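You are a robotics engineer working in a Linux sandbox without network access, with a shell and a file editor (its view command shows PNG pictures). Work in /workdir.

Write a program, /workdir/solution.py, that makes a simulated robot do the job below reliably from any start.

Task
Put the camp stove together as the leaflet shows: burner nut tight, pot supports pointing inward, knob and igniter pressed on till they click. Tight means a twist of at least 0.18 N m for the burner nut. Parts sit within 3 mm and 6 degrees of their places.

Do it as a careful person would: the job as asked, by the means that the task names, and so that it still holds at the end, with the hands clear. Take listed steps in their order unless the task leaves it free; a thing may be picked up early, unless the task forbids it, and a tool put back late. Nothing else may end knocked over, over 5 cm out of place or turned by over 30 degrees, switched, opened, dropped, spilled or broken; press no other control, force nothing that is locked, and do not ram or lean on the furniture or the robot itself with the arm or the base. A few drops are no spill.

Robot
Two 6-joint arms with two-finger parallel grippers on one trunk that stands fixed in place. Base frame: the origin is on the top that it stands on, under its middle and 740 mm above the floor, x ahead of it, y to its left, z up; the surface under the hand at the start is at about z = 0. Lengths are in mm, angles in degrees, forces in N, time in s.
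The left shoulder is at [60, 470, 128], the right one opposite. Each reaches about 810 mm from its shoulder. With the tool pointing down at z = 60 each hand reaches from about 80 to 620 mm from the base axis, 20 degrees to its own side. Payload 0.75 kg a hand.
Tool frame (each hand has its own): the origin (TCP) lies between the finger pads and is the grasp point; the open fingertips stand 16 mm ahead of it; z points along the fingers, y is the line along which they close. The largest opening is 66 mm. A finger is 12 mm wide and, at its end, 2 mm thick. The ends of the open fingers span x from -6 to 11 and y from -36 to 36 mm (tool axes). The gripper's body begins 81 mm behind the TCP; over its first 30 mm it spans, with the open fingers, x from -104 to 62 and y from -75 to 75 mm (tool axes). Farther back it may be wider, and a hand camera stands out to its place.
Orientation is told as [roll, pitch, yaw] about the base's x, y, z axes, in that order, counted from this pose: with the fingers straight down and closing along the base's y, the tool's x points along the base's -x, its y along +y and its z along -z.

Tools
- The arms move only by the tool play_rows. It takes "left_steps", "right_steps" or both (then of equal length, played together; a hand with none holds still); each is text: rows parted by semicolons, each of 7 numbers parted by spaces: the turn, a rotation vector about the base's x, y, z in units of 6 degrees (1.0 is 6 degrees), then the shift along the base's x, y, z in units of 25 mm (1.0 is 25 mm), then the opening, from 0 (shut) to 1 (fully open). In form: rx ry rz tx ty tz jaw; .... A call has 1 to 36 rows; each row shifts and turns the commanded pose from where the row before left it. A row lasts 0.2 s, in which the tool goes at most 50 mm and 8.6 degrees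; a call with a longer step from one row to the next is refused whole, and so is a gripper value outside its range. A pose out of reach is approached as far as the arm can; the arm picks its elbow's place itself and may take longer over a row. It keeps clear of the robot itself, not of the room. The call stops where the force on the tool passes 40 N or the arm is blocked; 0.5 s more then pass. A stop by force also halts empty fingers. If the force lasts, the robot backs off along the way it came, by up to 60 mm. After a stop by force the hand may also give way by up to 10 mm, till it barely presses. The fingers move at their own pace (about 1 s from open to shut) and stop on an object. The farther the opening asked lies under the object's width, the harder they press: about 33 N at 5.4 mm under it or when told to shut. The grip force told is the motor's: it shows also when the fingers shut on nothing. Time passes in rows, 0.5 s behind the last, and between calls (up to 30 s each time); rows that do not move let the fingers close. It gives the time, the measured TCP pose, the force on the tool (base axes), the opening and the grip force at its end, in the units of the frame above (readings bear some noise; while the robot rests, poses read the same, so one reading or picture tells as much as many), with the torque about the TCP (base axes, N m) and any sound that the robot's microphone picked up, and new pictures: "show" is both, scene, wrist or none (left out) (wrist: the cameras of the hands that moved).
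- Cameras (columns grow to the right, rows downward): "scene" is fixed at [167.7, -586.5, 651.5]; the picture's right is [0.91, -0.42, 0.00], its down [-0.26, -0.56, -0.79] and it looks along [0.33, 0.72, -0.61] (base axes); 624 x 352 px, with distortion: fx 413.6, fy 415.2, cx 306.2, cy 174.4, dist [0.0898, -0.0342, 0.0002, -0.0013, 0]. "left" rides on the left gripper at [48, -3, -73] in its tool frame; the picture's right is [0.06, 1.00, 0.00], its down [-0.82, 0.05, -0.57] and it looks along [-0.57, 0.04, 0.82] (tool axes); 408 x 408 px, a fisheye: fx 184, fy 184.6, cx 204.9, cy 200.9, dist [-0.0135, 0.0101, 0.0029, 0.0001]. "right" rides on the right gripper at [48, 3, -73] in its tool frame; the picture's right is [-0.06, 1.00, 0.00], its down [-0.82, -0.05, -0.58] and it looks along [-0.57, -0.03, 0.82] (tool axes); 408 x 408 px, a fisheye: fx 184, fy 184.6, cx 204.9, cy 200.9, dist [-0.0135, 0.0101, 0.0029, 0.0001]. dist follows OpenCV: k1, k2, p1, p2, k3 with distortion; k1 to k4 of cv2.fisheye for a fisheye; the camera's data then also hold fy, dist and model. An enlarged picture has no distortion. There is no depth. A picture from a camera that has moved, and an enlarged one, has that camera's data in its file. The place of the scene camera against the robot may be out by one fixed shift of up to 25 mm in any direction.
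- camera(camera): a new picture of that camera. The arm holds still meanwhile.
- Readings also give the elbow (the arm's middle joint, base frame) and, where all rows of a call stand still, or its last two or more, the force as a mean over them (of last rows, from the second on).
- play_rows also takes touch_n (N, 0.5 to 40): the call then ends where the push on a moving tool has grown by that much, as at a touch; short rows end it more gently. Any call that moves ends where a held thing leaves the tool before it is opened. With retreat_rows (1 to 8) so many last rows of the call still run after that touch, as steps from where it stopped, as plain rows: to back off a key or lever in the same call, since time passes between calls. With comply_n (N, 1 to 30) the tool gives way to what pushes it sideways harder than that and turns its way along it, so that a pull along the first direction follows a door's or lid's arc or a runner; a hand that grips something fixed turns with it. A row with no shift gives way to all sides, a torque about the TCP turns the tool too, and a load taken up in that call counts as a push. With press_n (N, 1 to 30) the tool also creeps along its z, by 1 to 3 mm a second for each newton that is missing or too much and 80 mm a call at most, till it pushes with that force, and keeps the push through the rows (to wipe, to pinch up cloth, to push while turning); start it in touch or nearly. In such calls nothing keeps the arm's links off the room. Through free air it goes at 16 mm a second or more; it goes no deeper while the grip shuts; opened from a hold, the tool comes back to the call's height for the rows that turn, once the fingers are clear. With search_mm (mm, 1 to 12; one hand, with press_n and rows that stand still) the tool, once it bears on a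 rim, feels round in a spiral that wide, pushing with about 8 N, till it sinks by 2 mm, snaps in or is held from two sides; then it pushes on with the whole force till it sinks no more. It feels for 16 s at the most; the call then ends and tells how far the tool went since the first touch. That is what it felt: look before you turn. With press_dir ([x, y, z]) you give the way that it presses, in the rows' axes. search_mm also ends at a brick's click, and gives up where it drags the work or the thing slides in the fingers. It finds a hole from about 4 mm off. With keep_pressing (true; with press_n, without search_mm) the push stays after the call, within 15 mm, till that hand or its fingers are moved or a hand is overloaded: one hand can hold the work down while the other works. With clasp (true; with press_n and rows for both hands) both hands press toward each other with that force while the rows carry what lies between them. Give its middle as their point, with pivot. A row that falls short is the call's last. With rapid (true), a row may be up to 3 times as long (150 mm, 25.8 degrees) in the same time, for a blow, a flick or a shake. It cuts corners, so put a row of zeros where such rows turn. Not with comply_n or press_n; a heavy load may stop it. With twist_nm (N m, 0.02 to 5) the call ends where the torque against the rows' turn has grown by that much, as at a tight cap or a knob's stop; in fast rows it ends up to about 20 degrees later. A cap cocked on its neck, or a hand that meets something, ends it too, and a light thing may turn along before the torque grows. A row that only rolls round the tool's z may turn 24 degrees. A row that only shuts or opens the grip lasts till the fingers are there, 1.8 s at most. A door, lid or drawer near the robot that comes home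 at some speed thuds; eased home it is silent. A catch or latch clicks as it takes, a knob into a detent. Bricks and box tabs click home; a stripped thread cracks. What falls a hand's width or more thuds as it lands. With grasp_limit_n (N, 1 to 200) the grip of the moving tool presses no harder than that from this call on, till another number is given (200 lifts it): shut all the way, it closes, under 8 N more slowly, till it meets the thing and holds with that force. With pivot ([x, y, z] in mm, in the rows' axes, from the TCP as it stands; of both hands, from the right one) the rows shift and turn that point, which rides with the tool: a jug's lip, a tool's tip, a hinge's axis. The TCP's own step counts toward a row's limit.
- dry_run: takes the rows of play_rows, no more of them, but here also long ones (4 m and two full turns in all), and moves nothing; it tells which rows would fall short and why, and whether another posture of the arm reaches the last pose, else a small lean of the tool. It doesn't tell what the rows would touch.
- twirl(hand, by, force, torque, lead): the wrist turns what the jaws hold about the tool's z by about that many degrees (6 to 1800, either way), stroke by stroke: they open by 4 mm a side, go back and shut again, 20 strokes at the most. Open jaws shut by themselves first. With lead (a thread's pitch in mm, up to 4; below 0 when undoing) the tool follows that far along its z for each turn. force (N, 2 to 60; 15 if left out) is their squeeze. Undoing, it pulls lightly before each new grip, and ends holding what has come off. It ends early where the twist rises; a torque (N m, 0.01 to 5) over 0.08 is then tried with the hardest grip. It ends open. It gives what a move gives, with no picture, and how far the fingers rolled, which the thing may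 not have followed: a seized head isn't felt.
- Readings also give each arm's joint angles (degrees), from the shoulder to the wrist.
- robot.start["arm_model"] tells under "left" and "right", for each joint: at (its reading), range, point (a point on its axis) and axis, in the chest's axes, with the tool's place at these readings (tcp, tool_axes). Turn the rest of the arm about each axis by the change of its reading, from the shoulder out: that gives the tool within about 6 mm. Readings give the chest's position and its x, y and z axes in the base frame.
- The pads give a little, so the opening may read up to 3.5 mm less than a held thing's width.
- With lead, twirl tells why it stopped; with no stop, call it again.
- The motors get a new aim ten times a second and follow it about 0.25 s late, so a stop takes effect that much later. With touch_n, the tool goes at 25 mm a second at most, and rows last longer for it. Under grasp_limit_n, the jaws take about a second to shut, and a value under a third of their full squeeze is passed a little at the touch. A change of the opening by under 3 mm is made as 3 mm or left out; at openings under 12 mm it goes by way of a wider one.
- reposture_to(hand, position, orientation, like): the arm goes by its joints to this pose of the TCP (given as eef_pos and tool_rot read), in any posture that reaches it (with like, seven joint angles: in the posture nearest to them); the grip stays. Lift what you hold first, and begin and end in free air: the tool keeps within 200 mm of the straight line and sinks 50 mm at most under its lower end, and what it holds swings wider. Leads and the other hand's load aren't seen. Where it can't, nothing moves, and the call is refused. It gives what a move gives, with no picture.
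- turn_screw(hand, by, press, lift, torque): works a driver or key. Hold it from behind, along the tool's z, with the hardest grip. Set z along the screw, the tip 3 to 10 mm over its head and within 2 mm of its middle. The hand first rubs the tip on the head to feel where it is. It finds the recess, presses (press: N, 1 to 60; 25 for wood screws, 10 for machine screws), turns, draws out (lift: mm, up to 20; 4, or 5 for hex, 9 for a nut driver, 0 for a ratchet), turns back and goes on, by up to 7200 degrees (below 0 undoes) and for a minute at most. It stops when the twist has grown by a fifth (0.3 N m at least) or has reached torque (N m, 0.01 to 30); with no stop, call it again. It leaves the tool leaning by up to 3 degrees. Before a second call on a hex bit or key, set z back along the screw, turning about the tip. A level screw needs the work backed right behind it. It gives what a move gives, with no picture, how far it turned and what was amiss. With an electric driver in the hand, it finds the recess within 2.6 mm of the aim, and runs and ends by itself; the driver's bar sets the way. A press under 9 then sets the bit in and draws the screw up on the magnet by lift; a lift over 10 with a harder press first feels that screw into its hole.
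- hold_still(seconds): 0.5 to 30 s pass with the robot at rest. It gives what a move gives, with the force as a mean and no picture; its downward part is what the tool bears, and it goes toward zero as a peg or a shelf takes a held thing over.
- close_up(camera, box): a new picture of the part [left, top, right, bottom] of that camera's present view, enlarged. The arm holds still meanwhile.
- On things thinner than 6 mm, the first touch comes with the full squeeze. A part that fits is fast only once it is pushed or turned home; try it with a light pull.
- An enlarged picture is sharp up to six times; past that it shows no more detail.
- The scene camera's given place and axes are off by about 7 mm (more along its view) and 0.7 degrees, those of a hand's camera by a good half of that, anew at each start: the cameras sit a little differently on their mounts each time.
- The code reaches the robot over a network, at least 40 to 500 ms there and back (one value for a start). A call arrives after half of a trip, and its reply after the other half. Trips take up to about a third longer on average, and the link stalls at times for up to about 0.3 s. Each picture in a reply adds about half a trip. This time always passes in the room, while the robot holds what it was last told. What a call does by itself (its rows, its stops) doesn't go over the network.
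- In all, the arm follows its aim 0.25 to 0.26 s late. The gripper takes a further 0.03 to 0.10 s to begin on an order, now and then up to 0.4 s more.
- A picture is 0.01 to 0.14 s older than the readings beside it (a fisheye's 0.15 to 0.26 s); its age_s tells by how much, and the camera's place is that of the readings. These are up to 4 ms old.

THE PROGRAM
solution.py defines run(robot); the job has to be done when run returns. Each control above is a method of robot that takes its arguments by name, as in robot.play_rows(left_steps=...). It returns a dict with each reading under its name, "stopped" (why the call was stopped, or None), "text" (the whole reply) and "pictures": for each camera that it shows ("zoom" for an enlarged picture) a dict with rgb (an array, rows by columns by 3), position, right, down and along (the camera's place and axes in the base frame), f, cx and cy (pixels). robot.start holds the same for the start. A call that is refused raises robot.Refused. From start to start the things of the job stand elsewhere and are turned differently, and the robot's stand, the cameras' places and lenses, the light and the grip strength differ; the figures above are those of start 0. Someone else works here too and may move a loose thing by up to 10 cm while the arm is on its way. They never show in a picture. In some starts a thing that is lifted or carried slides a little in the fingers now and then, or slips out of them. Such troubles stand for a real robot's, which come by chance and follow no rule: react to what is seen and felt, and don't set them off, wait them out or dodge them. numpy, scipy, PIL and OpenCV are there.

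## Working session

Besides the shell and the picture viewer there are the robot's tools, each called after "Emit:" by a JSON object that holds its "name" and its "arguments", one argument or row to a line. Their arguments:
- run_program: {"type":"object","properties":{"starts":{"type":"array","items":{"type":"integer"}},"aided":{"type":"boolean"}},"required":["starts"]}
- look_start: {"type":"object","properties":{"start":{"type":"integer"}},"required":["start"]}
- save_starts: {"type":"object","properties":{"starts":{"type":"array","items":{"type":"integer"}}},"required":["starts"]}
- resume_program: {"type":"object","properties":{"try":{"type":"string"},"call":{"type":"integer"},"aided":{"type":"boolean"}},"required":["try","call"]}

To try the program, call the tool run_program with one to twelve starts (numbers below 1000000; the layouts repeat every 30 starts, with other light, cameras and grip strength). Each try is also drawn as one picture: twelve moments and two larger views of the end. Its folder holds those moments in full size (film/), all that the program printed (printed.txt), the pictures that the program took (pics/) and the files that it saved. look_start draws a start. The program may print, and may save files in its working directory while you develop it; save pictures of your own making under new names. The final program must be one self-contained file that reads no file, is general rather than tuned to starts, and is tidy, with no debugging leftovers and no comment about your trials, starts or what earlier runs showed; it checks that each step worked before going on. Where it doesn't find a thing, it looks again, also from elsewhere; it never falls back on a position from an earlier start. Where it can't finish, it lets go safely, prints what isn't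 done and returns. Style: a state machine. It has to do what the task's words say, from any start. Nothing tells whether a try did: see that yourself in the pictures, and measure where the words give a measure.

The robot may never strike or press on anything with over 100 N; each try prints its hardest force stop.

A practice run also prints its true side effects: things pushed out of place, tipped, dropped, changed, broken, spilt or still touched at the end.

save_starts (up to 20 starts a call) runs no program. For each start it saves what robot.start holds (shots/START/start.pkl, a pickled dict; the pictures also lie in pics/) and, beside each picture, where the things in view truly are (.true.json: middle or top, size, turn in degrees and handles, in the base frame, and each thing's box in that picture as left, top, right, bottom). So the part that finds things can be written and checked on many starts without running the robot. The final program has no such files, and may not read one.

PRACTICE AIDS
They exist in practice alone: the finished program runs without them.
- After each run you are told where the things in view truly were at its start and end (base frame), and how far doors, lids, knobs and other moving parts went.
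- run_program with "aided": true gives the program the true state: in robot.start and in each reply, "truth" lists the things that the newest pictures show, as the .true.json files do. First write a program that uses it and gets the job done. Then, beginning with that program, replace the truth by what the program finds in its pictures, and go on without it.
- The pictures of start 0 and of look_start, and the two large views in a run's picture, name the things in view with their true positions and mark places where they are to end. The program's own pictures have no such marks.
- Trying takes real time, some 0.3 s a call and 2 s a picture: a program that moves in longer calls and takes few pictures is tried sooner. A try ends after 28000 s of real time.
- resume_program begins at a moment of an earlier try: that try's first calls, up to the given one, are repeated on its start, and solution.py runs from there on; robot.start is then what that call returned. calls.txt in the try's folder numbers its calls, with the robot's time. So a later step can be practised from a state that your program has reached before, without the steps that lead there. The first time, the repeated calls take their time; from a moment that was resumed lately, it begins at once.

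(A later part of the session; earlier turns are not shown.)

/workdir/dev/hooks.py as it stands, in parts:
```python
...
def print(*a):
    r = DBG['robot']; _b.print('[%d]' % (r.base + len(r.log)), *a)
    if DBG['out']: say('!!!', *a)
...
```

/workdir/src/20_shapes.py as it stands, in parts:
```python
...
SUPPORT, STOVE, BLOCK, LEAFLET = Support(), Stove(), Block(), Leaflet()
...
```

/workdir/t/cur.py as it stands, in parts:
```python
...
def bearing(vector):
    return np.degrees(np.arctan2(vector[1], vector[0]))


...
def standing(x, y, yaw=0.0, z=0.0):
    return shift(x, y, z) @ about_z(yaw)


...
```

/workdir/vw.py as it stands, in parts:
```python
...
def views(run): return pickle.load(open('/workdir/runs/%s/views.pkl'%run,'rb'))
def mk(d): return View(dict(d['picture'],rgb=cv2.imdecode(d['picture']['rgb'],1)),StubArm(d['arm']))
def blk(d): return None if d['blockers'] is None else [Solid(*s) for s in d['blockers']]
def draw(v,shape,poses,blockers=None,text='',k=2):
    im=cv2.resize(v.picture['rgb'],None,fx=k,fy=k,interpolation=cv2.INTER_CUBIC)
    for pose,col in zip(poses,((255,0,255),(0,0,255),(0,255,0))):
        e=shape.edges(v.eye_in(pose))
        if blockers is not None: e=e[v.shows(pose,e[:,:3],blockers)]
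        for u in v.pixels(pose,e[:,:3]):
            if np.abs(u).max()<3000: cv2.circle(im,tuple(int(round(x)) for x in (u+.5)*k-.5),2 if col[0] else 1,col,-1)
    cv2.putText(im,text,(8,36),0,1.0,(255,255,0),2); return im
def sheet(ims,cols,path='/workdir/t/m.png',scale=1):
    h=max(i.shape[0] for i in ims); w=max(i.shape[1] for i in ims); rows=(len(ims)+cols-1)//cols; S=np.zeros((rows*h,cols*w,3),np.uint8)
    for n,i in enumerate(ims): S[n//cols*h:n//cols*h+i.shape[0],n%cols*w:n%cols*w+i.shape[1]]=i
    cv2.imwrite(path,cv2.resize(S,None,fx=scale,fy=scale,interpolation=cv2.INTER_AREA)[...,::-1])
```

```bash
cd /workdir && cat dev/hooks.py; cat dev/snapshot.py
```

```text
# ---- dev hooks
import pickle as _pickle, os as _os, time as _time, traceback as _tb, builtins as _b
np.set_printoptions(precision=1, suppress=True, linewidth=220)
DBG = {'n': 0, 'draw': _os.environ.get('DRAW'), 'robot': None, 'out': None, 'job': None, 'from': int(_os.environ.get('FROM', 0))}
class Recorder:
    def __init__(s, robot):
        s._r = robot; s.start = robot.start; s.Refused = robot.Refused; s.log = []; s.truth = {}; s.t = 0; s.snaps = {}; s.base = 0
        if SNAP:
            import base64, zlib
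            first, s.snap, s.base = _pickle.loads(zlib.decompress(base64.b64decode(SNAP)))
            s.start = {**first, **robot.start, 'pictures': first['pictures'], 'arm_model': first['arm_model'], 'chest position': first['chest position']}
        s._see(robot.start)
    def _see(s, r):
        for t in r.get('truth') or []:
            if t['name'] != 'pot support':
                o = s.truth.get(t['name'])
                if o and t['name'] not in ('leaflet',) and (length(np.subtract(o['centre'], t['centre'])) > 3 or abs(wrap(o['yaw'] - t['yaw'])) > 3 or abs(o['tilt'] - t['tilt']) > 3):
                    say('      truth', t['name'], t['centre'], t['yaw'], t['tilt'])
                s.truth[t['name']] = t
        s.t = r.get('time_s', s.t)
    def __getattr__(s, name):
        def f(**k):
            try: r = getattr(s._r, name)(**k)
            except s.Refused as e:
                s.log.append((name, k, ('refused', str(e)))); raise
            q = dict(r)
            q['pictures'] = {c: dict(p, rgb=cv2.imencode('.png', p['rgb'])[1]) for c, p in (r.get('pictures') or {}).items()} if not _os.environ.get('REPLAY') else {}
            s.log.append((name, k, q)); s._see(r)
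            extra = [l for l in r['text'].split('\n') if not l.startswith(('left_', 'right_', 'chest', 'time_s', 'stops so far')) and 'joints allow' not in l] if name not in ('camera', 'close_up') else []
            if extra or r['stopped']: say('   <%s>' % name, r['stopped'], ' | '.join(extra)[:400])
            return r
        return f
def say(*a):
    r = DBG['robot']; _b.print('[%d %.0fs]' % (r.base + len(r.log), r.t) if r else '', *[round(float(x), 2) if isinstance(x, (float, np.floating)) else x for x in a], file=DBG['out'], flush=True)
def print(*a):
    r = DBG['robot']; _b.print('[%d]' % (r.base + len(r.log)), *a)
    if DBG['out']: say('!!!', *a)
def rd(a): r = a.link.readings; return 'F', np.array(r[a.side + '_force']), 'tw %.3f' % a.twist, 'w', r[a.side + '_width']
_NAMES = {}
_match = View.match
def _dmatch(self, expected, edges_from, reach, doubt, turns=((0, 0, 0),), blockers=None):
    m = _match(self, expected, edges_from, reach, doubt, turns, blockers)
    DBG['last'] = (self, expected, edges_from, reach, doubt, turns, blockers, m)
    if not (reach[0] == 12 and reach[1] == 1.5): DBG['narrow'] = m.share
    name = getattr(getattr(edges_from, '__self__', None), 'name', 'fingers')
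    if not (reach[0] == 12 and reach[1] == 1.5) or m.share > DBG['narrow'] + .06: say('    see', name, '%.2f %d' % (m.share, m.found), 'at', origin(m.pose), 'off', to_vector(inverse(expected) @ m.pose))
    n = DBG['robot'].base + len(DBG['robot'].log) if DBG['robot'] else 0
    if DBG['draw'] and n >= DBG['from']:
        im = cv2.resize(self.picture['rgb'], None, fx=2, fy=2, interpolation=cv2.INTER_CUBIC)
        for pose, col in ((expected, (0, 0, 255)), (m.pose, (255, 0, 255))):
            e = edges_from(self.eye_in(pose))
            if blockers is not None: e = e[self.shows(pose, e[:, :3], blockers)]
            for u in self.pixels(pose, e[:, :3]):
                if np.abs(u).max() < 3000: cv2.circle(im, tuple(int(round(x)) for x in (u + .5) * 2 - .5), 1 if col[0] == 0 else 2, col, -1)
        cv2.putText(im, '%d %s %.2f %d' % (n, name, m.share, m.found), (8, 36), 0, 1.1, (255, 255, 0), 2)
        _os.makedirs(DBG['draw'], exist_ok=True); DBG['n'] += 1
        cv2.imwrite('%s/%04d_%03d.jpg' % (DBG['draw'], n, DBG['n']), im[..., ::-1])
    return m
View.match = _dmatch
_seek = View.seek
def _dseek(self, colour, *a, **k):
    s, p = _seek(self, colour, *a, **k)
    if s > .25: say('    seek', colour.name, s, origin(p)[:2], round(bearing(p[:3, 0])))
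    return s, p
View.seek = _dseek
def _show(st): return '%s t%d %s q%s c%.1f' % (st.arm.side, st.grip.tilt, origin(st.tool).round(), st.arm.joints_for(st.tool)[2:].round(), st.cost) if st else '-'
def _state(name):
    f = getattr(Job, name)
    def g(self):
        DBG['job'] = self
        if name != 'plan': say(name.upper())
        else: DBG['robot'].snaps.setdefault(DBG['robot'].base + len(DBG['robot'].log), take_snapshot(self))
        if name == 'plan' and globals().get('STOP') and STOP(self): say('STOPPED by dev'); return State.DONE
        r = f(self)
        if name == 'plan' and self.move: say('PLAN', self.work.name, self.move.piece.shape.name, 'seat' if self.move.seat else 'table', _show(self.move.take), '->', _show(self.move.put))
        if name == 'survey': say('  missing', [p.shape.name for p in self.scene.missing()], 'leaflet', None if self.scene.leaflet.lost else origin(self.scene.leaflet.pose))
        return r
    setattr(Job, name, g)
for _s in State:
    if _s is not State.DONE: _state(_s.name.lower())
def _after(cls, name, tell):
    f = getattr(cls, name)
    def g(self, *a, **k):
        r = f(self, *a, **k); tell(self, r, *a, **k); return r
    setattr(cls, name, g)
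def _rel(a):
    j = DBG['job']; m = j.move
    if m and m.seat and m.piece.carrier is a and j.goal is not None: return to_vector(inverse(j.goal) @ m.piece.pose)
    return origin(inverse(j.scene.stove.pose) @ a.pose @ FINGERTIPS)
_after(Calibration, 'add', lambda s, r, v, m: say('   cal %.1f' % r, s.errors[s.arms.index(v.arm)], s.place))
_after(Arm, 'settle', lambda s, r, pose, point=FINGERTIPS, **k: say('   settle', origin(s.pose @ point) - origin(pose @ point)))
_after(Arm, 'set_jaw', lambda s, r, w: say('   jaw', w, *rd(s)) if w == 0 else None)
_after(Arm, 'press', lambda s, r, pose, point, force, **k: say('   press', force, _rel(s), *rd(s)))
_after(Arm, 'roll', lambda s, r, angle, *a, **k: say('   roll %.0f at %.1f' % (angle, s.joints[5]), _rel(s), *rd(s)) if s.jaw == 0 else None)
_after(Arm, 'follow', lambda s, r, path, rest=1, touching=False, **k: say('   touch', _rel(s), *rd(s)) if touching else None)
_run = run
def _resume(rec):
    job = DBG['job'] = Job(rec); put_snapshot(job, rec.snap); job.prepare = job.plan
    if globals().get('experiment'): experiment(job)
    else: job.run()
if SNAP: _run = _resume
def run(robot):
    rec = DBG['robot'] = Recorder(robot); t0 = _time.process_time()
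    if not _os.environ.get('REPLAY'): DBG['out'] = open('say.txt', 'w')
    try: _run(rec)
    except Exception:
        if _os.environ.get('REPLAY'): raise
        print(_tb.format_exc())
    finally:
        _b.print('cpu %.0f s, %d calls' % (_time.process_time() - t0, len(rec.log)))
        if not _os.environ.get('REPLAY'): 
            _pickle.dump(dict(start=rec.start, log=rec.log, base=rec.base), open('log.pkl', 'wb')); _pickle.dump(rec.snaps, open('snaps.pkl', 'wb'))


# ---- snapshots of what the job knows, for resumed runs
def _pieces(j): s = j.scene; return [s.stove, s.block, s.leaflet] + s.parts
def take_snapshot(j):
    things = _pieces(j) + j.arms
    return dict(arms=[{k: np.array(getattr(a, k)) for k in ('told_mount', 'fingers_mount', 'mount', 'offsets', 'aim', 'jaw', 'wood')} for a in j.arms],
                job={k: getattr(j, k) for k in ('prepared', 'calibrated', 'inspected')}, arm=j.arms.index(j.arm),
                pieces=[dict(carrier=None if p.carrier is None else things.index(p.carrier), place=p.place, lost=p.lost, firm=p.firm, home=p.home,
                             seat=None if p.seat is None else list(p.seats).index(p.seat)) for p in _pieces(j)])
def put_snapshot(j, s):
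    things = _pieces(j) + j.arms
    for a, d in zip(j.arms, s['arms']):
        for k, v in d.items(): setattr(a, k, float(v) if k == 'jaw' else v)
    for k, v in s['job'].items(): setattr(j, k, v)
    j.arm = j.arms[s['arm']]
    for p, d in zip(_pieces(j), s['pieces']):
        p.carrier = None if d['carrier'] is None else things[d['carrier']]
        p.place, p.lost, p.firm, p.home = d['place'], d['lost'], d['firm'], d['home']
        p.seat = None if d['seat'] is None else p.seats[d['seat']]
```

```bash
cd /workdir && grep -v truth runs/017_start0/say.txt | cut -c1-150 | sed -n 480,900p | grep -v "settle\|^.*TAP$" | head -330
```

```text
[517 1082s]    touch [ 0.4 -0.4 -0.1  0.7  1.4 16.1] F [ 2.6  4.8 10.1] tw 0.009 w 3.7
[518 1084s] ALIGN
[519 1084s]     see stove base 0.78 77 at [178.4  -8.6  -0.2] off [-0.1  0.  -0.   0.1  0.1 -0.2]
[520 1084s]     see pot support 0.83 103 at [231.8  20.   42.1] off [-0.2  0.1  0.1 -0.2 -0.1 -0. ]
[521 1088s]    touch [ 0.1 -0.2  0.2  0.5  1.1 15.8] F [1.6 3.3 7. ] tw -0.011 w 3.7
[523 1092s]    touch [ 0.1 -0.  -0.1 -0.2  0.5 15.1] F [0.8 4.6 9.5] tw -0.012 w 3.7
[525 1095s]    touch [ 0.1 -0.2 -0.   0.7  0.5 16.2] F [1.  2.2 2. ] tw 0.019 w 3.7
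[526 1097s] ALIGN
[527 1097s]     see stove base 0.76 78 at [178.4  -8.5  -0.2] off [-0.1 -0.   0.  -0.  -0.1 -0.2]
[528 1097s]     see pot support 0.87 108 at [231.7  20.6  46.9] off [ 0.1 -0.   0.   0.1  0.1  0.1]
[530 1102s]    touch [-0.1 -0.3  0.3 -0.8 -0.3 13.7] F [0.2 2.1 2.4] tw 0.010 w 3.7
[531 1104s]    touch [ 0.  -0.5  0.1 -0.6 -0.  10.1] F [0.7 1.1 4.7] tw 0.040 w 3.7
[531 1104s] LOWER
[532 1106s]    touch [ 0.1 -0.6  0.1 -0.5  0.1  1.8] F [-0.1  0.2  3.1] tw 0.020 w 3.7
[533 1109s]    press 3 [ 0.  -0.5  0.1 -0.9 -0.6  0. ] F [1.1 2.5 8.5] tw 0.030 w 3.7
[534 1109s]     see pot support 0.80 100 at [231.6  18.2  24. ] off [ 0.1  0.1 -0.1 -0.2  0.  -0. ]
[537 1115s] CHECK
[539 1117s]     see stove base 0.84 145 at [178.2  -8.7   0.1] off [ 0.   0.  -0.1  0.1  0.2  0.1]
[540 1117s]     see pot support 0.75 91 at [230.8  18.3  24.4] off [-1.7  0.1 -0.1 -1.   0.   0.2]
[540 1117s] PLAN LIFT pot support seat right t0 [ 421. -153.   48.] q[ 82.   3.  68. 131.] c0.2 -> right t0 [152.  42.  66.] q[ 67.   3.  77. 146.] c0
[540 1117s] GRIP
[543 1129s]     see pot support 0.71 86 at [ 421.3 -148.6    5.6] off [-0.2  0.  -0.   0.5 -0.1 -0.4]
[545 1133s]     see pot support 0.74 89 at [ 420.8 -148.7    5.6] off [ 0.6  0.3  0.  -0.   0.5 -0.4]
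[548 1142s]    jaw 0 F [-6.2 -4.8  0.4] tw 0.020 w 3.7
[548 1142s] LIFT
[551 1147s]     see pot support 0.73 91 at [ 422.4 -145.9  121.6] off [ 0.1 -0.9 -0.1  1.3 -0.3  0.3]
[551 1147s] APPROACH
[553 1153s]     see stove base 0.86 142 at [178.3  -8.5  -0.1] off [-0.1  0.1 -0.   0.  -0.2 -0.1]
[554 1153s]     see pot support 0.89 111 at [149.3  44.3 122. ] off [-0.2  0.3  0.2 -0.8 -0.1 -0.3]
[555 1158s] ALIGN
[556 1158s]     see stove base 0.83 87 at [178.2  -8.8  -0.2] off [-0.1  0.1  0.   0.   0.3 -0.2]
[557 1158s]     see pot support 0.86 107 at [152.2  43.5  49.1] off [ 0.1 -0.   0.2 -0.1  0.1 -0.1]
[560 1164s]    touch [-0.2 -0.2  0.1  0.4 -0.8 15.4] F [ 0.2 -0.5  4.8] tw 0.004 w 3.7
[562 1168s]    touch [-0.  -0.1 -0.3  0.5 -0.2 15.4] F [-1.  -5.   4.6] tw 0.020 w 3.7
[564 1172s]    touch [-0.2 -0.2  0.   0.4 -1.3 15.5] F [0.7 0.9 5.9] tw 0.001 w 3.7
[565 1174s] ALIGN
[566 1174s]     see stove base 0.82 80 at [178.3  -8.4  -0.8] off [-0.2  0.3 -0.1 -0.  -0.4 -0.8]
[567 1174s]     see pot support 0.86 107 at [151.3  46.2  45.1] off [-0.   0.   0.  -0.  -0.1 -0. ]
[570 1181s]    touch [-0.1 -0.2  0.2  1.9 -0.2 16.5] F [ 0.4  3.8 10. ] tw 0.004 w 3.7
[574 1187s]    touch [-0.3 -0.1  0.2  0.2 -0.9 15.7] F [1.5 5.9 9.1] tw 0.024 w 3.7
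[577 1193s]    touch [-0.2 -0.3  0.1  0.6 -1.  16.1] F [1.4 4.3 6.5] tw -0.017 w 3.7
[578 1194s] ALIGN
[579 1194s]     see stove base 0.82 81 at [178.3  -8.4  -0.9] off [-0.2  0.3 -0.   0.   0.  -0.9]
[580 1194s]     see pot support 0.86 107 at [151.3  46.2  44.7] off [-0.  0.  0.  0. -0.  0.]
[582 1200s]    touch [ 0.  -0.   0.  -0.3  0.1 15.3] F [-0.2  1.3  1.8] tw -0.017 w 3.7
[584 1204s]    touch [ 0.  -0.   0.  -0.4  0.2 15.6] F [0.7 0.3 4.7] tw 0.023 w 3.7
[587 1209s]    touch [-0.4 -0.5  0.   1.6 -0.7 16.7] F [1.3 4.4 9.2] tw -0.027 w 3.7
[588 1211s] ALIGN
[589 1211s]     see stove base 0.83 78 at [178.3  -8.4  -0.9] off [-0.1  0.2  0.  -0.1  0.  -0.9]
[590 1211s]     see pot support 0.88 109 at [149.6  46.5  42.1] off [ 0.1 -0.2 -0.1  0.5  0.1  0.2]
[594 1219s]    touch [-0.1 -0.2 -0.   0.5 -0.6 15.8] F [-0.8 -0.1  6.1] tw 0.023 w 3.7
[596 1223s]    touch [-0.2 -0.1  0.2  0.1  0.  15.8] F [1.1 2.1 8.4] tw 0.023 w 3.7
[600 1230s]    touch [ 0.1 -0.   0.2 -0.6  0.4 14.3] F [ 0.7 -0.2  1.3] tw 0.010 w 3.7
[601 1231s] ALIGN
[602 1231s]     see stove base 0.82 79 at [178.1  -8.5  -0.6] off [-0.2  0.3 -0.   0.2  0.1 -0.6]
[603 1231s]     see pot support 0.88 109 at [150.3  44.3  41.9] off [-0.1  0.2 -0.  -0.4 -0.  -0.2]
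[605 1237s]    touch [-0.1 -0.1 -0.3 -0.7  0.2 12.5] F [0.7 3.3 1.1] tw 0.022 w 3.7
[606 1238s]    touch [ 0.   0.1 -0.3 -0.8  0.1 10.3] F [-1.7 -8.1 -1.2] tw -0.009 w 3.7
[606 1238s] LOWER
[607 1240s]    touch [-0.2 -0.3 -0.3 -0.3 -0.1  2.6] F [1.  1.9 3.2] tw -0.006 w 3.7
[608 1243s]    press 3 [-0.2 -0.3 -0.3 -1.  -0.   0.6] F [1.4 4.  7.1] tw 0.051 w 3.7
[609 1243s]     see pot support 0.82 102 at [150.6  44.6  23.8] off [ 0.  -0.1  0.   0.2 -0.   0.1]
[612 1250s] CHECK
[614 1252s]     see stove base 0.86 137 at [178.1  -8.5  -0.1] off [-0.   0.1  0.1 -0.   0.  -0.1]
[615 1252s]     see pot support 0.90 109 at [150.8  45.2  25.2] off [ 1.2 -0.7 -0.4  0.2 -0.2  1.3]
[615 1252s] PLAN LIFT pot support seat right t0 [ 356. -157.   48.] q[ 97.   3.  63. 136.] c0.3 -> right t0 [128. -34.  66.] q[92.  3. 67. 58.] c0.7
[615 1252s] GRIP
[617 1257s]     see pot support 0.79 96 at [ 356.  -153.5    6. ] off [ 0.4  0.1  0.2 -0.1 -0.   0. ]
[619 1260s]     see pot support 0.74 89 at [ 355.6 -153.9    5.7] off [ 0.5  0.2  0.  -0.3  0.4 -0.3]
[622 1269s]    jaw 0 F [-5.3 -5.5  0.1] tw 0.019 w 3.7
[622 1269s] LIFT
[625 1275s]     see pot support 0.81 101 at [ 356.  -151.2  119.6] off [ 0.1 -0.4  0.1  0.8 -0.2  0.1]
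[625 1275s] APPROACH
[627 1282s]     see stove base 0.75 83 at [178.3  -8.6   0.4] off [ 0.1  0.   0.  -0.2 -0.   0.4]
[628 1282s]     see pot support 0.76 95 at [123.4 -36.5 124. ] off [-0.1  0.1 -0.2  0.2 -0.1  0.2]
[629 1287s] ALIGN
[630 1287s]     see stove base 0.69 43 at [178.3  -8.4   0.4] off [ 0.1  0.3  0.1  0.  -0.1  0.4]
[631 1287s]     see pot support 0.84 105 at [125.3 -37.4  49.7] off [ 0.  -0.  -0.  -0.1  0.1 -0.1]
[633 1292s]    touch [-0.   0.2 -0.   0.  -0.1 12.6] F [0.6 2.2 2.9] tw -0.027 w 3.7
[634 1294s]    touch [ 0.1  0.2 -0.   0.1  0.2  8.3] F [0.8 1.3 2.8] tw -0.016 w 3.7
[634 1294s] LOWER
[635 1296s]    touch [ 0.1  0.3  0.1  0.2 -0.1 -0.2] F [-0.6  1.1  8.1] tw 0.005 w 3.7
[636 1299s]    press 3 [ 0.1  0.3  0.1  0.1 -0.2 -0.2] F [ 0.2  1.7 13. ] tw 0.086 w 3.7
[637 1299s]     see pot support 0.78 97 at [125.4 -35.5  23.8] off [ 0.1  0.2  0.1 -0.7  0.  -0.3]
[640 1306s] CHECK
[642 1308s]     see stove base 0.85 97 at [178.3  -8.5   0.3] off [-0.   0.2 -0.1 -0.   0.1  0.3]
[643 1308s]     see pot support 0.91 110 at [125.2 -36.1  24.8] off [ 0.1 -1.8  0.  -0.2  0.4  0.7]
[643 1308s] PLAN LIFT igniter table right t110 [ 305. -149.   22.] q[106. -21.  58. 112.] c1.6 -> right t110 [353.   5.  22.] q[82.  4. 44.  1.] c0.0
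[643 1308s] GRIP
[645 1330s]     see igniter 0.73 111 at [ 286.4 -136.     9.3] off [ 0.1 -0.3 -0.   0.7  0.7  0.1]
[647 1334s]     see igniter 0.75 105 at [ 286.1 -136.     9.6] off [-0.  -0.4  0.   0.4 -0.1 -0.2]
[649 1339s]    jaw 0 F [-0.7 -0.6  5.6] tw -0.019 w 18.5
[649 1339s] LIFT
[652 1345s]     see igniter 0.61 56 at [ 286.3 -135.3  128.8] off [ 0.   0.1 -0.  -0.   0.3  0.3]
[652 1345s] SET_DOWN
[654 1356s]    touch [-162.4  -68.6    3.5] F [ 0.7 -0.2  9.9] tw 0.011 w 18.5
[655 1358s]    press 2 [-162.5  -68.9    3.5] F [-1.3 -2.3  5.7] tw -0.010 w 18.5
[658 1364s] PLAN LIFT igniter seat left t-45 [356.  11.  20.] q[ 81. -53.  57. 102.] c0.7 -> left t-45 [249.  80.  36.] q[ 70. -30.  97. -43.] c0.4
[658 1364s] GRIP
[661 1376s]     see igniter 0.88 143 at [344.  -15.4   9.4] off [ 0.1  0.2  0.   0.6 -2.5  0.2]
[663 1380s]     see igniter 0.89 133 at [344.2 -15.4   9.4] off [-0.1  0.2  0.   0.6 -0.1  0.1]
[667 1388s]    jaw 0 F [-0.9 -0.4  2.3] tw -0.051 w 18.4
[667 1388s] LIFT
[670 1394s]     see igniter 0.89 91 at [347.3 -16.2 130.8] off [ 0.1 -0.1 -0.   0.4  0.2 -1.2]
[670 1394s] APPROACH
[672 1401s]     see stove base 0.82 87 at [177.6  -7.1   0.2] off [-0.3 -0.1 -0.3  1.1 -1.1  0.2]
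[673 1401s]     see igniter 0.87 89 at [240.9  82.2 127.6] off [-0.   0.1 -0.  -0.  -0.   0. ]
[674 1406s] ALIGN
[675 1406s]     see stove base 0.84 78 at [177.1  -7.6   0.1] off [ 0.2 -0.5  0.1  0.3  0.7  0.1]
[676 1406s]     see igniter 0.90 92 at [237.3  82.4  31.7] off [-0.  0.  0. -0. -0.  0.]
[679 1412s]    touch [-0.3 -0.  -0.1  0.4 -0.3 12.5] F [ 0.5 -1.3  6.3] tw 0.056 w 18.4
[681 1416s]    touch [ 0.  -0.1  0.1  0.1 -0.3 12.6] F [ 1.5 -0.8  1.7] tw -0.021 w 18.4
[683 1420s]    touch [-0.2 -0.  -0.  -0.2 -0.4 12.3] F [ 2.5 -3.4  4.6] tw -0.011 w 18.4
[684 1422s] ALIGN
[685 1422s]     see stove base 0.86 79 at [177.2  -7.5   0.4] off [ 0.2 -0.6 -0.  -0.1 -0.1  0.4]
[686 1422s]     see igniter 0.94 96 at [238.3  82.   24.6] off [-0. -0. -0.  0. -0.  0.]
[687 1426s]    touch [-0.4 -0.5  0.1  1.5 -1.1 14.4] F [-3.4  4.3  0.6] tw 0.046 w 18.4
[691 1433s]    touch [-0.2 -0.1  0.2 -0.8  0.4 11.7] F [-2.9  3.3  1.2] tw 0.021 w 18.4
[692 1435s]    touch [-0.2 -0.2  0.2 -0.3 -0.  10.1] F [-4.5  6.7  1.1] tw -0.020 w 18.4
[694 1439s]    touch [-0.2 -0.1 -0.2  0.2  0.1 14.2] F [-0.2 -0.6  1.9] tw -0.021 w 18.4
[695 1441s] ALIGN
[696 1441s]     see stove base 0.84 79 at [177.1  -7.7   0.3] off [ 0.2 -0.6  0.  -0.   0.2  0.3]
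[697 1441s]     see igniter 0.97 99 at [239.1  82.2  25.8] off [ 0.  0. -0. -0.  0. -0.]
[699 1446s]    touch [-0.3 -0.1  0.2 -0.8  0.5 10.2] F [ 1.8 -2.4  1. ] tw 0.038 w 18.4
[700 1448s]    touch [-0.2 -0.   0.1 -0.9  0.5  8.2] F [-4.2  5.7  0.8] tw -0.004 w 18.4
[700 1448s] LOWER
[701 1450s]    touch [-0.4 -0.2  0.1 -0.6  0.2  2.9] F [ 0.5 -1.5  2.9] tw 0.046 w 18.4
[702 1453s]    press 3 [ 0.  -0.7 -0.5 -0.6  0.9  0.6] F [-2.8  2.8  9.7] tw -0.004 w 18.4
[703 1453s]     see igniter 0.84 86 at [238.   82.6   7.9] off [ 0. -0.  0.  0.  0.  0.]
[706 1459s] PLAN PRESS igniter seat left t0 [237.  78.  41.] q[97. -1. 58. 29.] c0.0 -> -
[706 1459s] GRIP
[708 1466s]     see stove base 0.72 90 at [178.1  -6.1   2.2] off [ 0.3 -0.  -0.  -0.5 -1.8  2.2]
[709 1466s]     see igniter 0.78 112 at [238.3  82.1   9.5] off [-0.1  0.2 -0.   0.2  1.5 -0.7]
[711 1470s]     see stove base 0.78 61 at [177.1  -8.2   0.4] off [ 0.1 -0.2  0.2  0.3  2.3  0.4]
[712 1470s]     see igniter 0.77 111 at [237.9  82.2   8.9] off [ 0.1  0.3  0.  -0.1 -0.7  0.9]
[716 1479s]    jaw 0 F [ 3.2 -7.7  0. ] tw -0.050 w 18.5
[716 1479s] PRESS
[717 1482s]    press 8 [ -29.3 -103.7   23.6] F [ 1.  -0.8 12.2] tw -0.010 w 18.5
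[718 1484s]    <play_rows> None heard: snap
[718 1484s]    press 14 [ -29.4 -103.8   22.4] F [ 3.3 -5.4 17.4] tw -0.041 w 18.5
[721 1490s] CHECK
[723 1492s]     see stove base 0.79 77 at [177.5  -8.2   0.6] off [ 0.2 -0.2  0.  -0.4 -0.2  0.6]
[724 1492s]     see igniter 0.83 121 at [238.4  82.2   8.3] off [-0.1  0.3  0.  -0.2 -0.7 -0.6]
[724 1492s] PLAN LIFT gas knob seat left t0 [475. 354.  20.] q[98. -1. 55.  1.] c0.0 -> left t0 [182.  96.  41.] q[106.  -1.  55.  22.] c0.0
[724 1492s] GRIP
[726 1498s]     see gas knob 0.85 104 at [472.5 354.5  -1.3] off [ 0.2 -0.2  0.   0.7 -0.6 -1.3]
[728 1502s]     see gas knob 0.81 99 at [471.8 354.   -1.5] off [-0.2 -0.1  0.  -0.6 -0.5 -1.5]
[732 1511s]    jaw 0 F [ 2.  -0.8 -0.7] tw -0.011 w 28.9
[732 1511s] LIFT
[735 1516s]     see gas knob 0.86 68 at [474.3 355.1 121.6] off [ 0.1 -0.1  0.   0.2  0.2  0.5]
[735 1516s] APPROACH
[737 1521s]     see stove base 0.78 63 at [177.8  -6.1   2.5] off [ 0.6 -0.1 -0.1  0.3 -2.   2.5]
[738 1521s]     see gas knob 0.88 70 at [183.8 101.2 123. ] off [-0.   0.  -0.  -0.  -0.   0.1]
[739 1526s] ALIGN
[740 1526s]     see stove base 0.64 37 at [178.4  -4.5   4.4] off [ 0.1 -0.  -0.1 -0.  -1.7  4.4]
[741 1526s]     see gas knob 0.90 72 at [183.2 104.3  45.2] off [ 0.  0.  0. -0.  0.  0.]
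[743 1530s]    touch [ 0.1  0.1 -0.2 -1.3  0.2 10.2] F [ 0.4 -0.7  2.8] tw -0.049 w 28.7
[744 1532s]    touch [ 0.2 -0.  -0.1 -1.5 -0.1  9.4] F [ 0.1  2.  14.3] tw -0.029 w 28.7
[747 1538s]    touch [ 0.4 -0.4  0.1  0.3  0.5 11.8] F [ 0.6 -0.1  2.6] tw 0.021 w 28.7
[748 1540s]    touch [ 0.4 -0.4  0.1 -0.1  0.2  9.3] F [ 0.7 -0.2  9.3] tw 0.012 w 28.7
[750 1544s]    touch [-0.   0.1  0.   0.2 -0.2 10. ] F [-1.1  1.9  0.9] tw 0.019 w 28.7
[751 1546s]    touch [-0.1  0.1  0.   0.3 -0.2  9.2] F [-0.7  1.9 11.1] tw 0.003 w 28.7
[752 1548s] ALIGN
[753 1548s]     see stove base 0.64 30 at [178.6  -4.4   4.8] off [ 0.  -0.1  0.  -0.2 -0.1  4.8]
[754 1548s]     see gas knob 0.89 71 at [184.1 104.3  42. ] off [-0. -0.  0.  0. -0.  0.]
[757 1555s]    touch [ 0.4 -0.2  0.1  0.1  1.  10.3] F [-0.2 -0.8  2.4] tw 0.030 w 28.7
[758 1557s]    touch [ 0.3 -0.3  0.1  0.2  0.9  8.9] F [0.  0.1 9.1] tw -0.050 w 28.7
[760 1561s]    touch [-0.1 -0.1  0.   1.3 -0.1 11. ] F [-0.3  3.   1.5] tw 0.011 w 28.7
[761 1563s]    touch [-0.1 -0.3  0.   1.1 -0.1  8.8] F [-0.7  0.   9.2] tw 0.043 w 28.7
[763 1568s]    touch [ 0.1  0.  -0.1  0.7  1.  11.5] F [ 0.2 -1.   2.6] tw 0.021 w 28.7
[764 1570s]    touch [0.1 0.  0.  0.3 0.6 8.7] F [ 1.  -1.3  8.5] tw -0.009 w 28.7
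[765 1572s] ALIGN
[766 1572s]     see stove base 0.72 34 at [177.9  -5.2   3.5] off [ 1.  -0.5 -0.   0.4  1.   3.5]
[767 1572s]     see gas knob 0.90 72 at [184.7 104.4  42.6] off [-0.  -0.1 -0.   0.1 -0.  -0.1]
[770 1578s]    touch [ 0.  -0.1 -0.1 -0.2  0.5 11.4] F [ 0.3 -1.3  9.2] tw -0.015 w 28.7
[771 1580s]    touch [ 0.1 -0.3 -0.1  0.3  0.7 11.4] F [-0.5  2.8 16.9] tw 0.041 w 28.7
[774 1586s]    touch [ 0.  -0.1 -0.1  0.7  0.8 11.6] F [0.9 0.4 5.1] tw 0.005 w 28.7
[775 1588s]    touch [ 0.1 -0.3 -0.1  0.9  0.9 11.6] F [-0.2  2.1 15.4] tw -0.022 w 28.7
[777 1592s]    touch [-0.1  0.2 -0.2  0.6  0.1 12.9] F [ 0.2 -0.5  2.7] tw -0.026 w 28.7
[778 1594s] ALIGN
[779 1594s]     see stove base 0.61 36 at [178.9  -4.2   4.4] off [-0.   0.1  0.1 -0.7 -1.4  4.4]
[780 1594s]     see gas knob 0.89 71 at [184.3 104.7  39.2] off [-0.1 -0.1  0.  -0.  -0.   0.1]
[782 1599s]    touch [ 0.2 -0.4  0.   1.4  0.5 11.3] F [-0.3 -0.5  2.6] tw 0.041 w 28.7
[783 1601s]    touch [ 0.2 -0.5  0.   2.   0.5  9. ] F [ 0.7 -0.3 11.1] tw 0.000 w 28.7
[785 1605s]    touch [ 0.3 -0.4 -0.2  0.6  0.4 11.3] F [ 0.  -1.1  2.5] tw -0.061 w 28.7
[786 1607s]    touch [ 0.1 -0.4  0.   0.7  0.2  8.9] F [-1.5  2.1  9.9] tw -0.040 w 28.7
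[790 1614s]    touch [ 0.  -0.3  0.2  0.4 -0.8  9.8] F [-0.8  0.8  0.4] tw -0.021 w 28.7
[791 1616s]    touch [ 0.1 -0.2 -0.2  0.4 -0.7  9. ] F [-1.3  1.5 12. ] tw -0.009 w 28.7
[792 1618s] ALIGN
[793 1618s]     see stove base 0.66 31 at [178.  -5.   4.] off [ 0.7 -0.3 -0.1  0.6  1.1  4. ]
[794 1618s]     see gas knob 0.89 70 at [184.4 104.3  41.1] off [ 0.1 -0.1 -0.   0.   0.  -0. ]
[797 1625s]    touch [-0.2 -0.1  0.  -0.7  0.4 10.5] F [ 0.1 -1.6  2.5] tw -0.047 w 28.7
[798 1627s]    touch [-0.2 -0.3  0.  -0.3  0.5 10.2] F [ 0.   2.5 16.1] tw -0.043 w 28.7
[801 1632s]    touch [ 0.1 -0.1 -0.   1.1 -0.5 10.5] F [ 0.3 -0.5  1.7] tw 0.003 w 28.7
[802 1634s]    touch [ 0.1 -0.1 -0.   1.1 -0.5 10.3] F [-1.   2.  13.2] tw 0.005 w 28.7
[806 1642s]    touch [ 0.4 -0.4 -0.2 -0.5  1.1 11.9] F [-0.3  0.4  3. ] tw 0.033 w 28.7
[807 1643s] ALIGN
[808 1643s]     see stove base 0.64 36 at [178.9  -4.3   4.7] off [ 0.2 -0.1  0.1 -0.6 -1.   4.7]
[809 1643s]     see gas knob 0.91 72 at [186.4 104.   42.1] off [ 0.  -0.  -0.  -0.1  0.   0.2]
[809 1643s] !!! tap: the gas knob does not go in
[809 1643s] RECOVER
[812 1652s] PLAN LIFT gas knob seat left t0 [186.  96. 140.] q[97. -1. 71. 23.] c0.0 -> left t0 [180. 100.  41.] q[108.  -1.  54.  73.] c0.2
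[812 1652s] LIFT
[814 1654s]     see gas knob 0.88 70 at [187.3 102.4 121.2] off [-0.  -0.1  0.   0.1  0.  -0.1]
[814 1654s] APPROACH
[816 1658s]     see stove base 0.83 66 at [177.9  -6.1   2.5] off [0.  0.1 0.1 0.4 2.1 2.5]
[817 1658s]     see gas knob 0.85 67 at [185.1 104.3 121.1] off [-0.   0.1  0.  -0.  -0.  -0.1]
[818 1663s] ALIGN
[819 1663s]     see stove base 0.77 63 at [177.2  -5.4   2.2] off [-0.   0.  -0.   0.9 -0.4  2.2]
[820 1663s]     see gas knob 0.88 70 at [183.5 103.3  46. ] off [-0.1  0.   0.  -0.1  0.   0.2]
[822 1668s]    touch [ 0.   0.1 -0.2 -1.   0.1 11.5] F [-0.8  3.   6.1] tw 0.020 w 28.7
[823 1670s]    touch [ 0.2  0.1  0.2 -0.8  0.3 11.3] F [-1.   2.6 15.9] tw -0.031 w 28.7
[827 1677s]    touch [ 0.5 -0.1 -0.   0.4 -0.6 11.7] F [-0.3  0.   6.8] tw 0.040 w 28.7
[828 1679s]    touch [ 0.6 -0.3 -0.   0.7 -0.2 11.3] F [-2.2  5.8  9.7] tw 0.001 w 28.7
[830 1683s]    touch [ 0.2  0.2  0.1 -0.7  0.6 11.2] F [-0.3  0.1  8.5] tw 0.039 w 28.7
[831 1685s]    touch [ 0.5  0.1  0.1 -0.5  0.7 11.2] F [-1.6  2.  16.7] tw 0.029 w 28.7
[832 1687s] ALIGN
[833 1687s]     see stove base 0.77 56 at [177.3  -5.2   2. ] off [ 0.   0.2 -0.1 -0.  -0.2  2. ]
[834 1687s]     see gas knob 0.88 70 at [183.8 102.8  38.6] off [ 0.1 -0.2 -0.   0.1 -0.  -0.1]
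[835 1690s]    touch [ 0.  -0.1 -0.1  0.3  0.2 11.4] F [ 0.7 -0.2  6.9] tw 0.029 w 28.7
[836 1692s]    touch [ 0.2 -0.1 -0.1  0.3  0.3 11.4] F [-0.8  1.5 14.8] tw 0.048 w 28.7
[838 1696s]    touch [ 0.4 -0.2  0.   1.3  0.7 11.9] F [-0.2 -0.7  3.1] tw -0.011 w 28.7
[841 1702s]    touch [ 0.   0.2  0.1 -0.7 -0.3 11.7] F [ 1.3 -0.4  7.5] tw 0.009 w 28.7
[842 1704s]    touch [ 0.1  0.2  0.2 -0.5 -0.  11.7] F [ 0.   2.4 15.7] tw 0.047 w 28.7
[843 1705s] ALIGN
[844 1705s]     see stove base 0.76 55 at [177.4  -5.2   2.3] off [ 0.   0.2  0.  -0.1 -0.1  2.3]
[845 1705s]     see gas knob 0.88 70 at [184.2 103.9  40. ] off [ 0.  -0.1 -0.   0.   0.   0. ]
[847 1711s]    touch [ 0.3  0.3 -0.  -0.1 -0.1 11.4] F [-0.2 -0.6  7.2] tw -0.013 w 28.7
[848 1712s]    touch [ 0.3  0.2 -0.  -0.1 -0.1 11.4] F [-1.1  2.5 15.1] tw -0.044 w 28.7
[851 1718s]    touch [ 0.3 -0.   0.4  0.4  0.9 11.2] F [ 0.1 -0.7  1.5] tw -0.001 w 28.7
[852 1720s]    touch [ 0.3 -0.   0.4  0.4  0.9 11. ] F [ 0.   2.2 13.6] tw -0.023 w 28.7
[854 1724s]    touch [ 0.6  0.1 -0.1 -0.4  1.1 11.8] F [ 0.1 -1.1  2.8] tw -0.002 w 28.7
[855 1726s]    touch [ 0.6  0.1 -0.1 -0.5  1.  11.2] F [-0.1  1.9 14.6] tw 0.016 w 28.7
[856 1728s] ALIGN
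[857 1728s]     see stove base 0.78 57 at [177.6  -5.3   2.3] off [ 0.   0.2  0.  -0.2  0.   2.3]
[858 1728s]     see gas knob 0.88 69 at [184.7 102.7  40.5] off [-0.1 -0.2  0.   0.  -0.   0. ]
[859 1732s]    touch [ 0.3  0.1 -0.2 -0.4  0.1 12.5] F [ 1.  -0.8  2.6] tw 0.048 w 28.7
[861 1735s]    touch [ 0.3 -0.2  0.  -0.2 -0.1 11.2] F [ 0.9 -1.5  2.6] tw -0.012 w 28.7
[862 1737s]    touch [ 0.4 -0.3  0.  -0.1  0.4 11.1] F [-1.7  4.5 10.6] tw -0.022 w 28.7
[864 1742s]    touch [-0.3 -0.1  0.1  0.4 -0.9 11.4] F [-0.2  2.8  2.2] tw 0.021 w 28.7
[865 1744s]    touch [-0.2 -0.1  0.1  0.5 -0.6 11.3] F [-0.7  2.3 14. ] tw 0.018 w 28.7
[866 1745s] ALIGN
[867 1745s]     see stove base 0.78 56 at [177.5  -5.4   2.5] off [-0.   0.1 -0.  -0.   0.1  2.5]
[868 1745s]     see gas knob 0.90 70 at [183.9 103.4  41.6] off [-0.  -0.1 -0.   0.  -0.  -0. ]
[871 1752s]    touch [ 0.1  0.   0.1 -0.1 -1.1 11. ] F [ 0.1 -0.6  7. ] tw -0.062 w 28.7
[872 1754s]    touch [ 0.2 -0.1  0.2 -0.1 -1.  11. ] F [-1.7  6.5 11. ] tw -0.002 w 28.7
[876 1761s]    touch [ 0.2 -0.1  0.1  1.   0.5 11.2] F [ 0.2 -1.2  2.5] tw -0.032 w 28.7
[877 1763s]    touch [ 0.6 -0.3 -0.   1.4  1.6  9.7] F [-0.1 -1.3  8. ] tw -0.002 w 28.7
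[879 1768s]    touch [ 0.2 -0.1  0.1 -0.1  0.6 11.1] F [-0.4 -1.5  6.8] tw 0.018 w 28.7
[880 1770s]    touch [ 0.6 -0.2  0.1  0.   1.  11. ] F [-0.9  2.9 15.4] tw 0.016 w 28.7
[881 1771s] ALIGN
[882 1771s]     see stove base 0.78 57 at [177.4  -5.2   2.3] off [ 0.   0.2 -0.   0.2 -0.2  2.3]
[883 1771s]     see gas knob 0.88 69 at [184.5 103.1  39.6] off [-0.1 -0.1  0.   0.  -0.   0. ]
[883 1771s] !!! tap: the gas knob does not go in
[883 1771s] RECOVER
[886 1780s] PLAN LIFT gas knob seat left t0 [180.  95. 141.] q[96. -0. 72. 72.] c0.0 -> left t0 [189. 104.  41.] q[108.  -1.  54. -95.] c0.2
[886 1780s] LIFT
[888 1782s]     see gas knob 0.85 67 at [186.2  98.3 121.7] off [ 0.2 -0.   0.   0.   0.1  0.1]
[888 1782s] APPROACH
[890 1789s]     see stove base 0.91 105 at [177.8  -8.2   0.6] off [-0.1 -0.   0.3 -1.3  2.8  0.6]
[891 1789s]     see gas knob 0.84 66 at [184.1 104.8 125.8] off [-0.2 -0.1 -0.   0.  -0.1 -0.2]
[892 1794s] ALIGN
[893 1794s]     see stove base 0.81 55 at [177.7  -8.2   0.9] off [0.3 0.1 0.2 0.1 0.1 0.9]
[894 1794s]     see gas knob 0.85 67 at [183.3  99.5  39.8] off [ 0.  0. -0. -0.  0.  0.]
[897 1800s]    touch [-0.1 -0.2  0.1  0.5 -0.1 10.1] F [-0.3 -0.2  2.7] tw -0.039 w 28.7
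[898 1802s]    touch [-0.1 -0.2  0.1  0.4 -0.3  6.8] F [ 1.3 -1.1  2.8] tw -0.019 w 28.7
[898 1802s] LOWER
[899 1804s]    touch [-0.2 -0.2  0.1  0.2 -0.4  1.1] F [ 0.7 -1.9  7. ] tw -0.048 w 28.7
[900 1806s]    press 3 [-0.3 -0.2 -0.   0.1 -0.6  1. ] F [ 0.6 -3.7 12.1] tw -0.057 w 28.7
[901 1806s]     see gas knob 0.83 65 at [183.3  98.8  22.5] off [ 0. -0. -0.  0.  0.  0.]
[901 1806s] PRESS
[902 1810s]    press 8 [  26.  -105.2   26. ] F [-0.6  1.9 15.1] tw 0.013 w 28.7
[903 1812s]    <play_rows> None heard: snap
[903 1812s]    press 14 [  26.3 -105.4   24.9] F [ 0.7 -3.8 17.9] tw 0.056 w 28.7
[906 1818s] CHECK
[908 1820s]     see stove base 0.87 108 at [178.   -8.1   0.8] off [-0.1 -0.  -0.2 -0.2 -0.2  0.8]
[909 1820s]     see gas knob 0.89 110 at [183.4  99.6  21.6] off [-0.  -0.1  0.  -0.2 -0.2 -1.4]
[909 1820s] CHECK
[909 1820s] !!! check: no camera gets near the burner nut
[909 1820s] RECOVER
[912 1826s] CHECK
[912 1826s] !!! check: no camera gets near the burner nut
[912 1826s] RECOVER
[915 1831s] CHECK
[915 1831s] !!! check: no camera gets near the burner nut
[915 1831s] RECOVER
[918 1835s] CHECK
[918 1835s] !!! check: no camera gets near the burner nut
[918 1835s] RECOVER
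[921 1840s] CHECK
[921 1840s] !!! check: no camera gets near the burner nut
[921 1840s] RECOVER
[924 1844s] CHECK
[924 1844s] !!! check: no camera gets near the burner nut
[924 1844s] RECOVER
[927 1848s] CHECK
[927 1848s] !!! check: no camera gets near the burner nut
[927 1848s] RECOVER
[930 1853s] CHECK
[930 1853s] !!! check: no camera gets near the burner nut
```

```bash
cd /workdir; cat vw.py collect.py off.py; ls runs/017_start0
```

```text
# from vw import * : offline views
from off import *
class StubArm:
    def __init__(s,d): s.__dict__.update(d); s.width=float(s.width); s.wood=s.wood.astype(np.float32)
    def pose_at(s,q): return forward(s.shoulder,q+s.offsets)
def views(run): return pickle.load(open('/workdir/runs/%s/views.pkl'%run,'rb'))
def mk(d): return View(dict(d['picture'],rgb=cv2.imdecode(d['picture']['rgb'],1)),StubArm(d['arm']))
def blk(d): return None if d['blockers'] is None else [Solid(*s) for s in d['blockers']]
def draw(v,shape,poses,blockers=None,text='',k=2):
    im=cv2.resize(v.picture['rgb'],None,fx=k,fy=k,interpolation=cv2.INTER_CUBIC)
    for pose,col in zip(poses,((255,0,255),(0,0,255),(0,255,0))):
        e=shape.edges(v.eye_in(pose))
        if blockers is not None: e=e[v.shows(pose,e[:,:3],blockers)]
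        for u in v.pixels(pose,e[:,:3]):
            if np.abs(u).max()<3000: cv2.circle(im,tuple(int(round(x)) for x in (u+.5)*k-.5),2 if col[0] else 1,col,-1)
    cv2.putText(im,text,(8,36),0,1.0,(255,255,0),2); return im
def sheet(ims,cols,path='/workdir/t/m.png',scale=1):
    h=max(i.shape[0] for i in ims); w=max(i.shape[1] for i in ims); rows=(len(ims)+cols-1)//cols; S=np.zeros((rows*h,cols*w,3),np.uint8)
    for n,i in enumerate(ims): S[n//cols*h:n//cols*h+i.shape[0],n%cols*w:n%cols*w+i.shape[1]]=i
    cv2.imwrite(path,cv2.resize(S,None,fx=scale,fy=scale,interpolation=cv2.INTER_AREA)[...,::-1])
# collect.py RUN : replays a run with its own solution and stores each match call (view + expected) in RUN/views.pkl
import sys,os,pickle,cv2,numpy as np
from replay import *
os.environ['REPLAY']='1'
run=sys.argv[1]; m=load(run+'/solution.py'); m.DBG['out']=open('/dev/null','w'); out=[]
f=m.View.match
def g(self,expected,edges_from,reach,doubt,turns=((0,0,0),),blockers=None):
    r=f(self,expected,edges_from,reach,doubt,turns,blockers); a=self.arm; rec=m.DBG['robot']
    out.append(dict(call=rec.base+len(rec.log),name=getattr(getattr(edges_from,'__self__',None),'name','fingers'),caller=sys._getframe(1).f_code.co_name,
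        picture=dict(self.picture,rgb=cv2.imencode('.png',self.picture['rgb'])[1]),arm={k:np.array(getattr(a,k)) for k in ('shoulder','told_mount','mount','offsets','wood','width')},side=a.side,
        expected=expected,reach=reach,doubt=doubt,turns=turns,blockers=None if blockers is None else [(s.low,s.high,s.round,s.pose) for s in blockers],pose=r.pose,share=r.share,found=r.found))
    return r
m.View.match=g
try: m.run(Fake(run))
except End as e: print('END',e)
pickle.dump(out,open(run+'/views.pkl','wb')); print(len(out))
# offline job from a snapshot: from off import *; job=load_job('013_start6',514)
import pickle,glob,numpy as np,time
exec(''.join(open(f).read() for f in sorted(glob.glob('/workdir/src/*.py'))).replace('from dataclasses import','from dataclasses import',1)); exec(open('/workdir/dev/snapshot.py').read())
np.set_printoptions(precision=1,suppress=True,linewidth=220)
class _R:
    class Refused(Exception): pass
def load_job(run,call):
    d=pickle.load(open('/workdir/runs/%s/log.pkl'%run,'rb')); r=_R(); r.start=d['start']; job=Job(r)
    for n,k,q in d['log'][:call-d.get('base',0)]:
        if not isinstance(q,tuple): job.link.readings.update(q)
    put_snapshot(job,pickle.load(open('/workdir/runs/%s/snaps.pkl'%run,'rb'))[call]); return job
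def show(st): return '%s t%d %s q%s c%.1f %s' % (st.arm.side, st.grip.tilt, origin(st.tool).round(), st.arm.joints_for(st.tool).round(), st.cost, st.in_way.shape.name if st.in_way else '') if st else '-'
calls.txt
film
film.png
log.pkl
pics
printed.txt
say.txt
snaps.pkl
solution.py
```

```bash
cd /workdir && (time python3 collect.py runs/017_start0 2>&1 | tail -3) & (cd /workdir && time python3 collect.py runs/017_start6 2>&1 | tail -3); wait; cd /workdir; python3 collect.py runs/017_start1 2>&1 | tail -1; cat runs/017_start0/printed.txt | tail -8; grep "truth stove" runs/017_start0/say.txt | tail -3
```

```text
[651] The stove is put together.
cpu 133 s, 651 calls
294
[958] Not done: burner nut, pot support, pot support, pot support, pot support, igniter.
cpu 174 s, 958 calls
352
139
[939] check: no camera gets near the burner nut
[942] check: no camera gets near the burner nut
[945] check: no camera gets near the burner nut
[948] check: no camera gets near the burner nut
[951] check: no camera gets near the burner nut
[954] check: no camera gets near the burner nut
[958] Not done: burner nut, pot support, pot support, pot support, pot support, igniter.
cpu 192 s, 958 calls
real	2m15.084s
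user	2m11.124s
sys	0m2.542s

real	2m56.542s
user	2m52.487s
sys	0m2.462s
```

```bash
cd /workdir && cat > t/v6.py <<'EOF'
from vw import *
V=views('017_start0')
ims=[]
for c in (737,740,816,819,893,427,490,556,675):
    d=[x for x in V if x['call']==c and x['name']=='stove base'][0]
    v=mk(d)
    true=standing(178.3,-8.5,bearing(d['pose'][:3,0]))
    ims.append(draw(v,STOVE,[d['pose'],true],blk(d),'%d %.2f %d z%.1f'%(c,d['share'],d['found'],d['pose'][2,3])))
    print(c,v.size,v.picture['f'])
sheet(ims,3,scale=0.66)
EOF
python3 - < t/v6.py
```

```text
737 [408 408] 374.2
740 [408 408] 309.4
816 [408 408] 266.5
819 [408 408] 151.0
893 [408 408] 152.5
427 [408 408] 282.7
490 [408 408] 215.0
556 [408 408] 198.1
675 [408 408] 211.6
```

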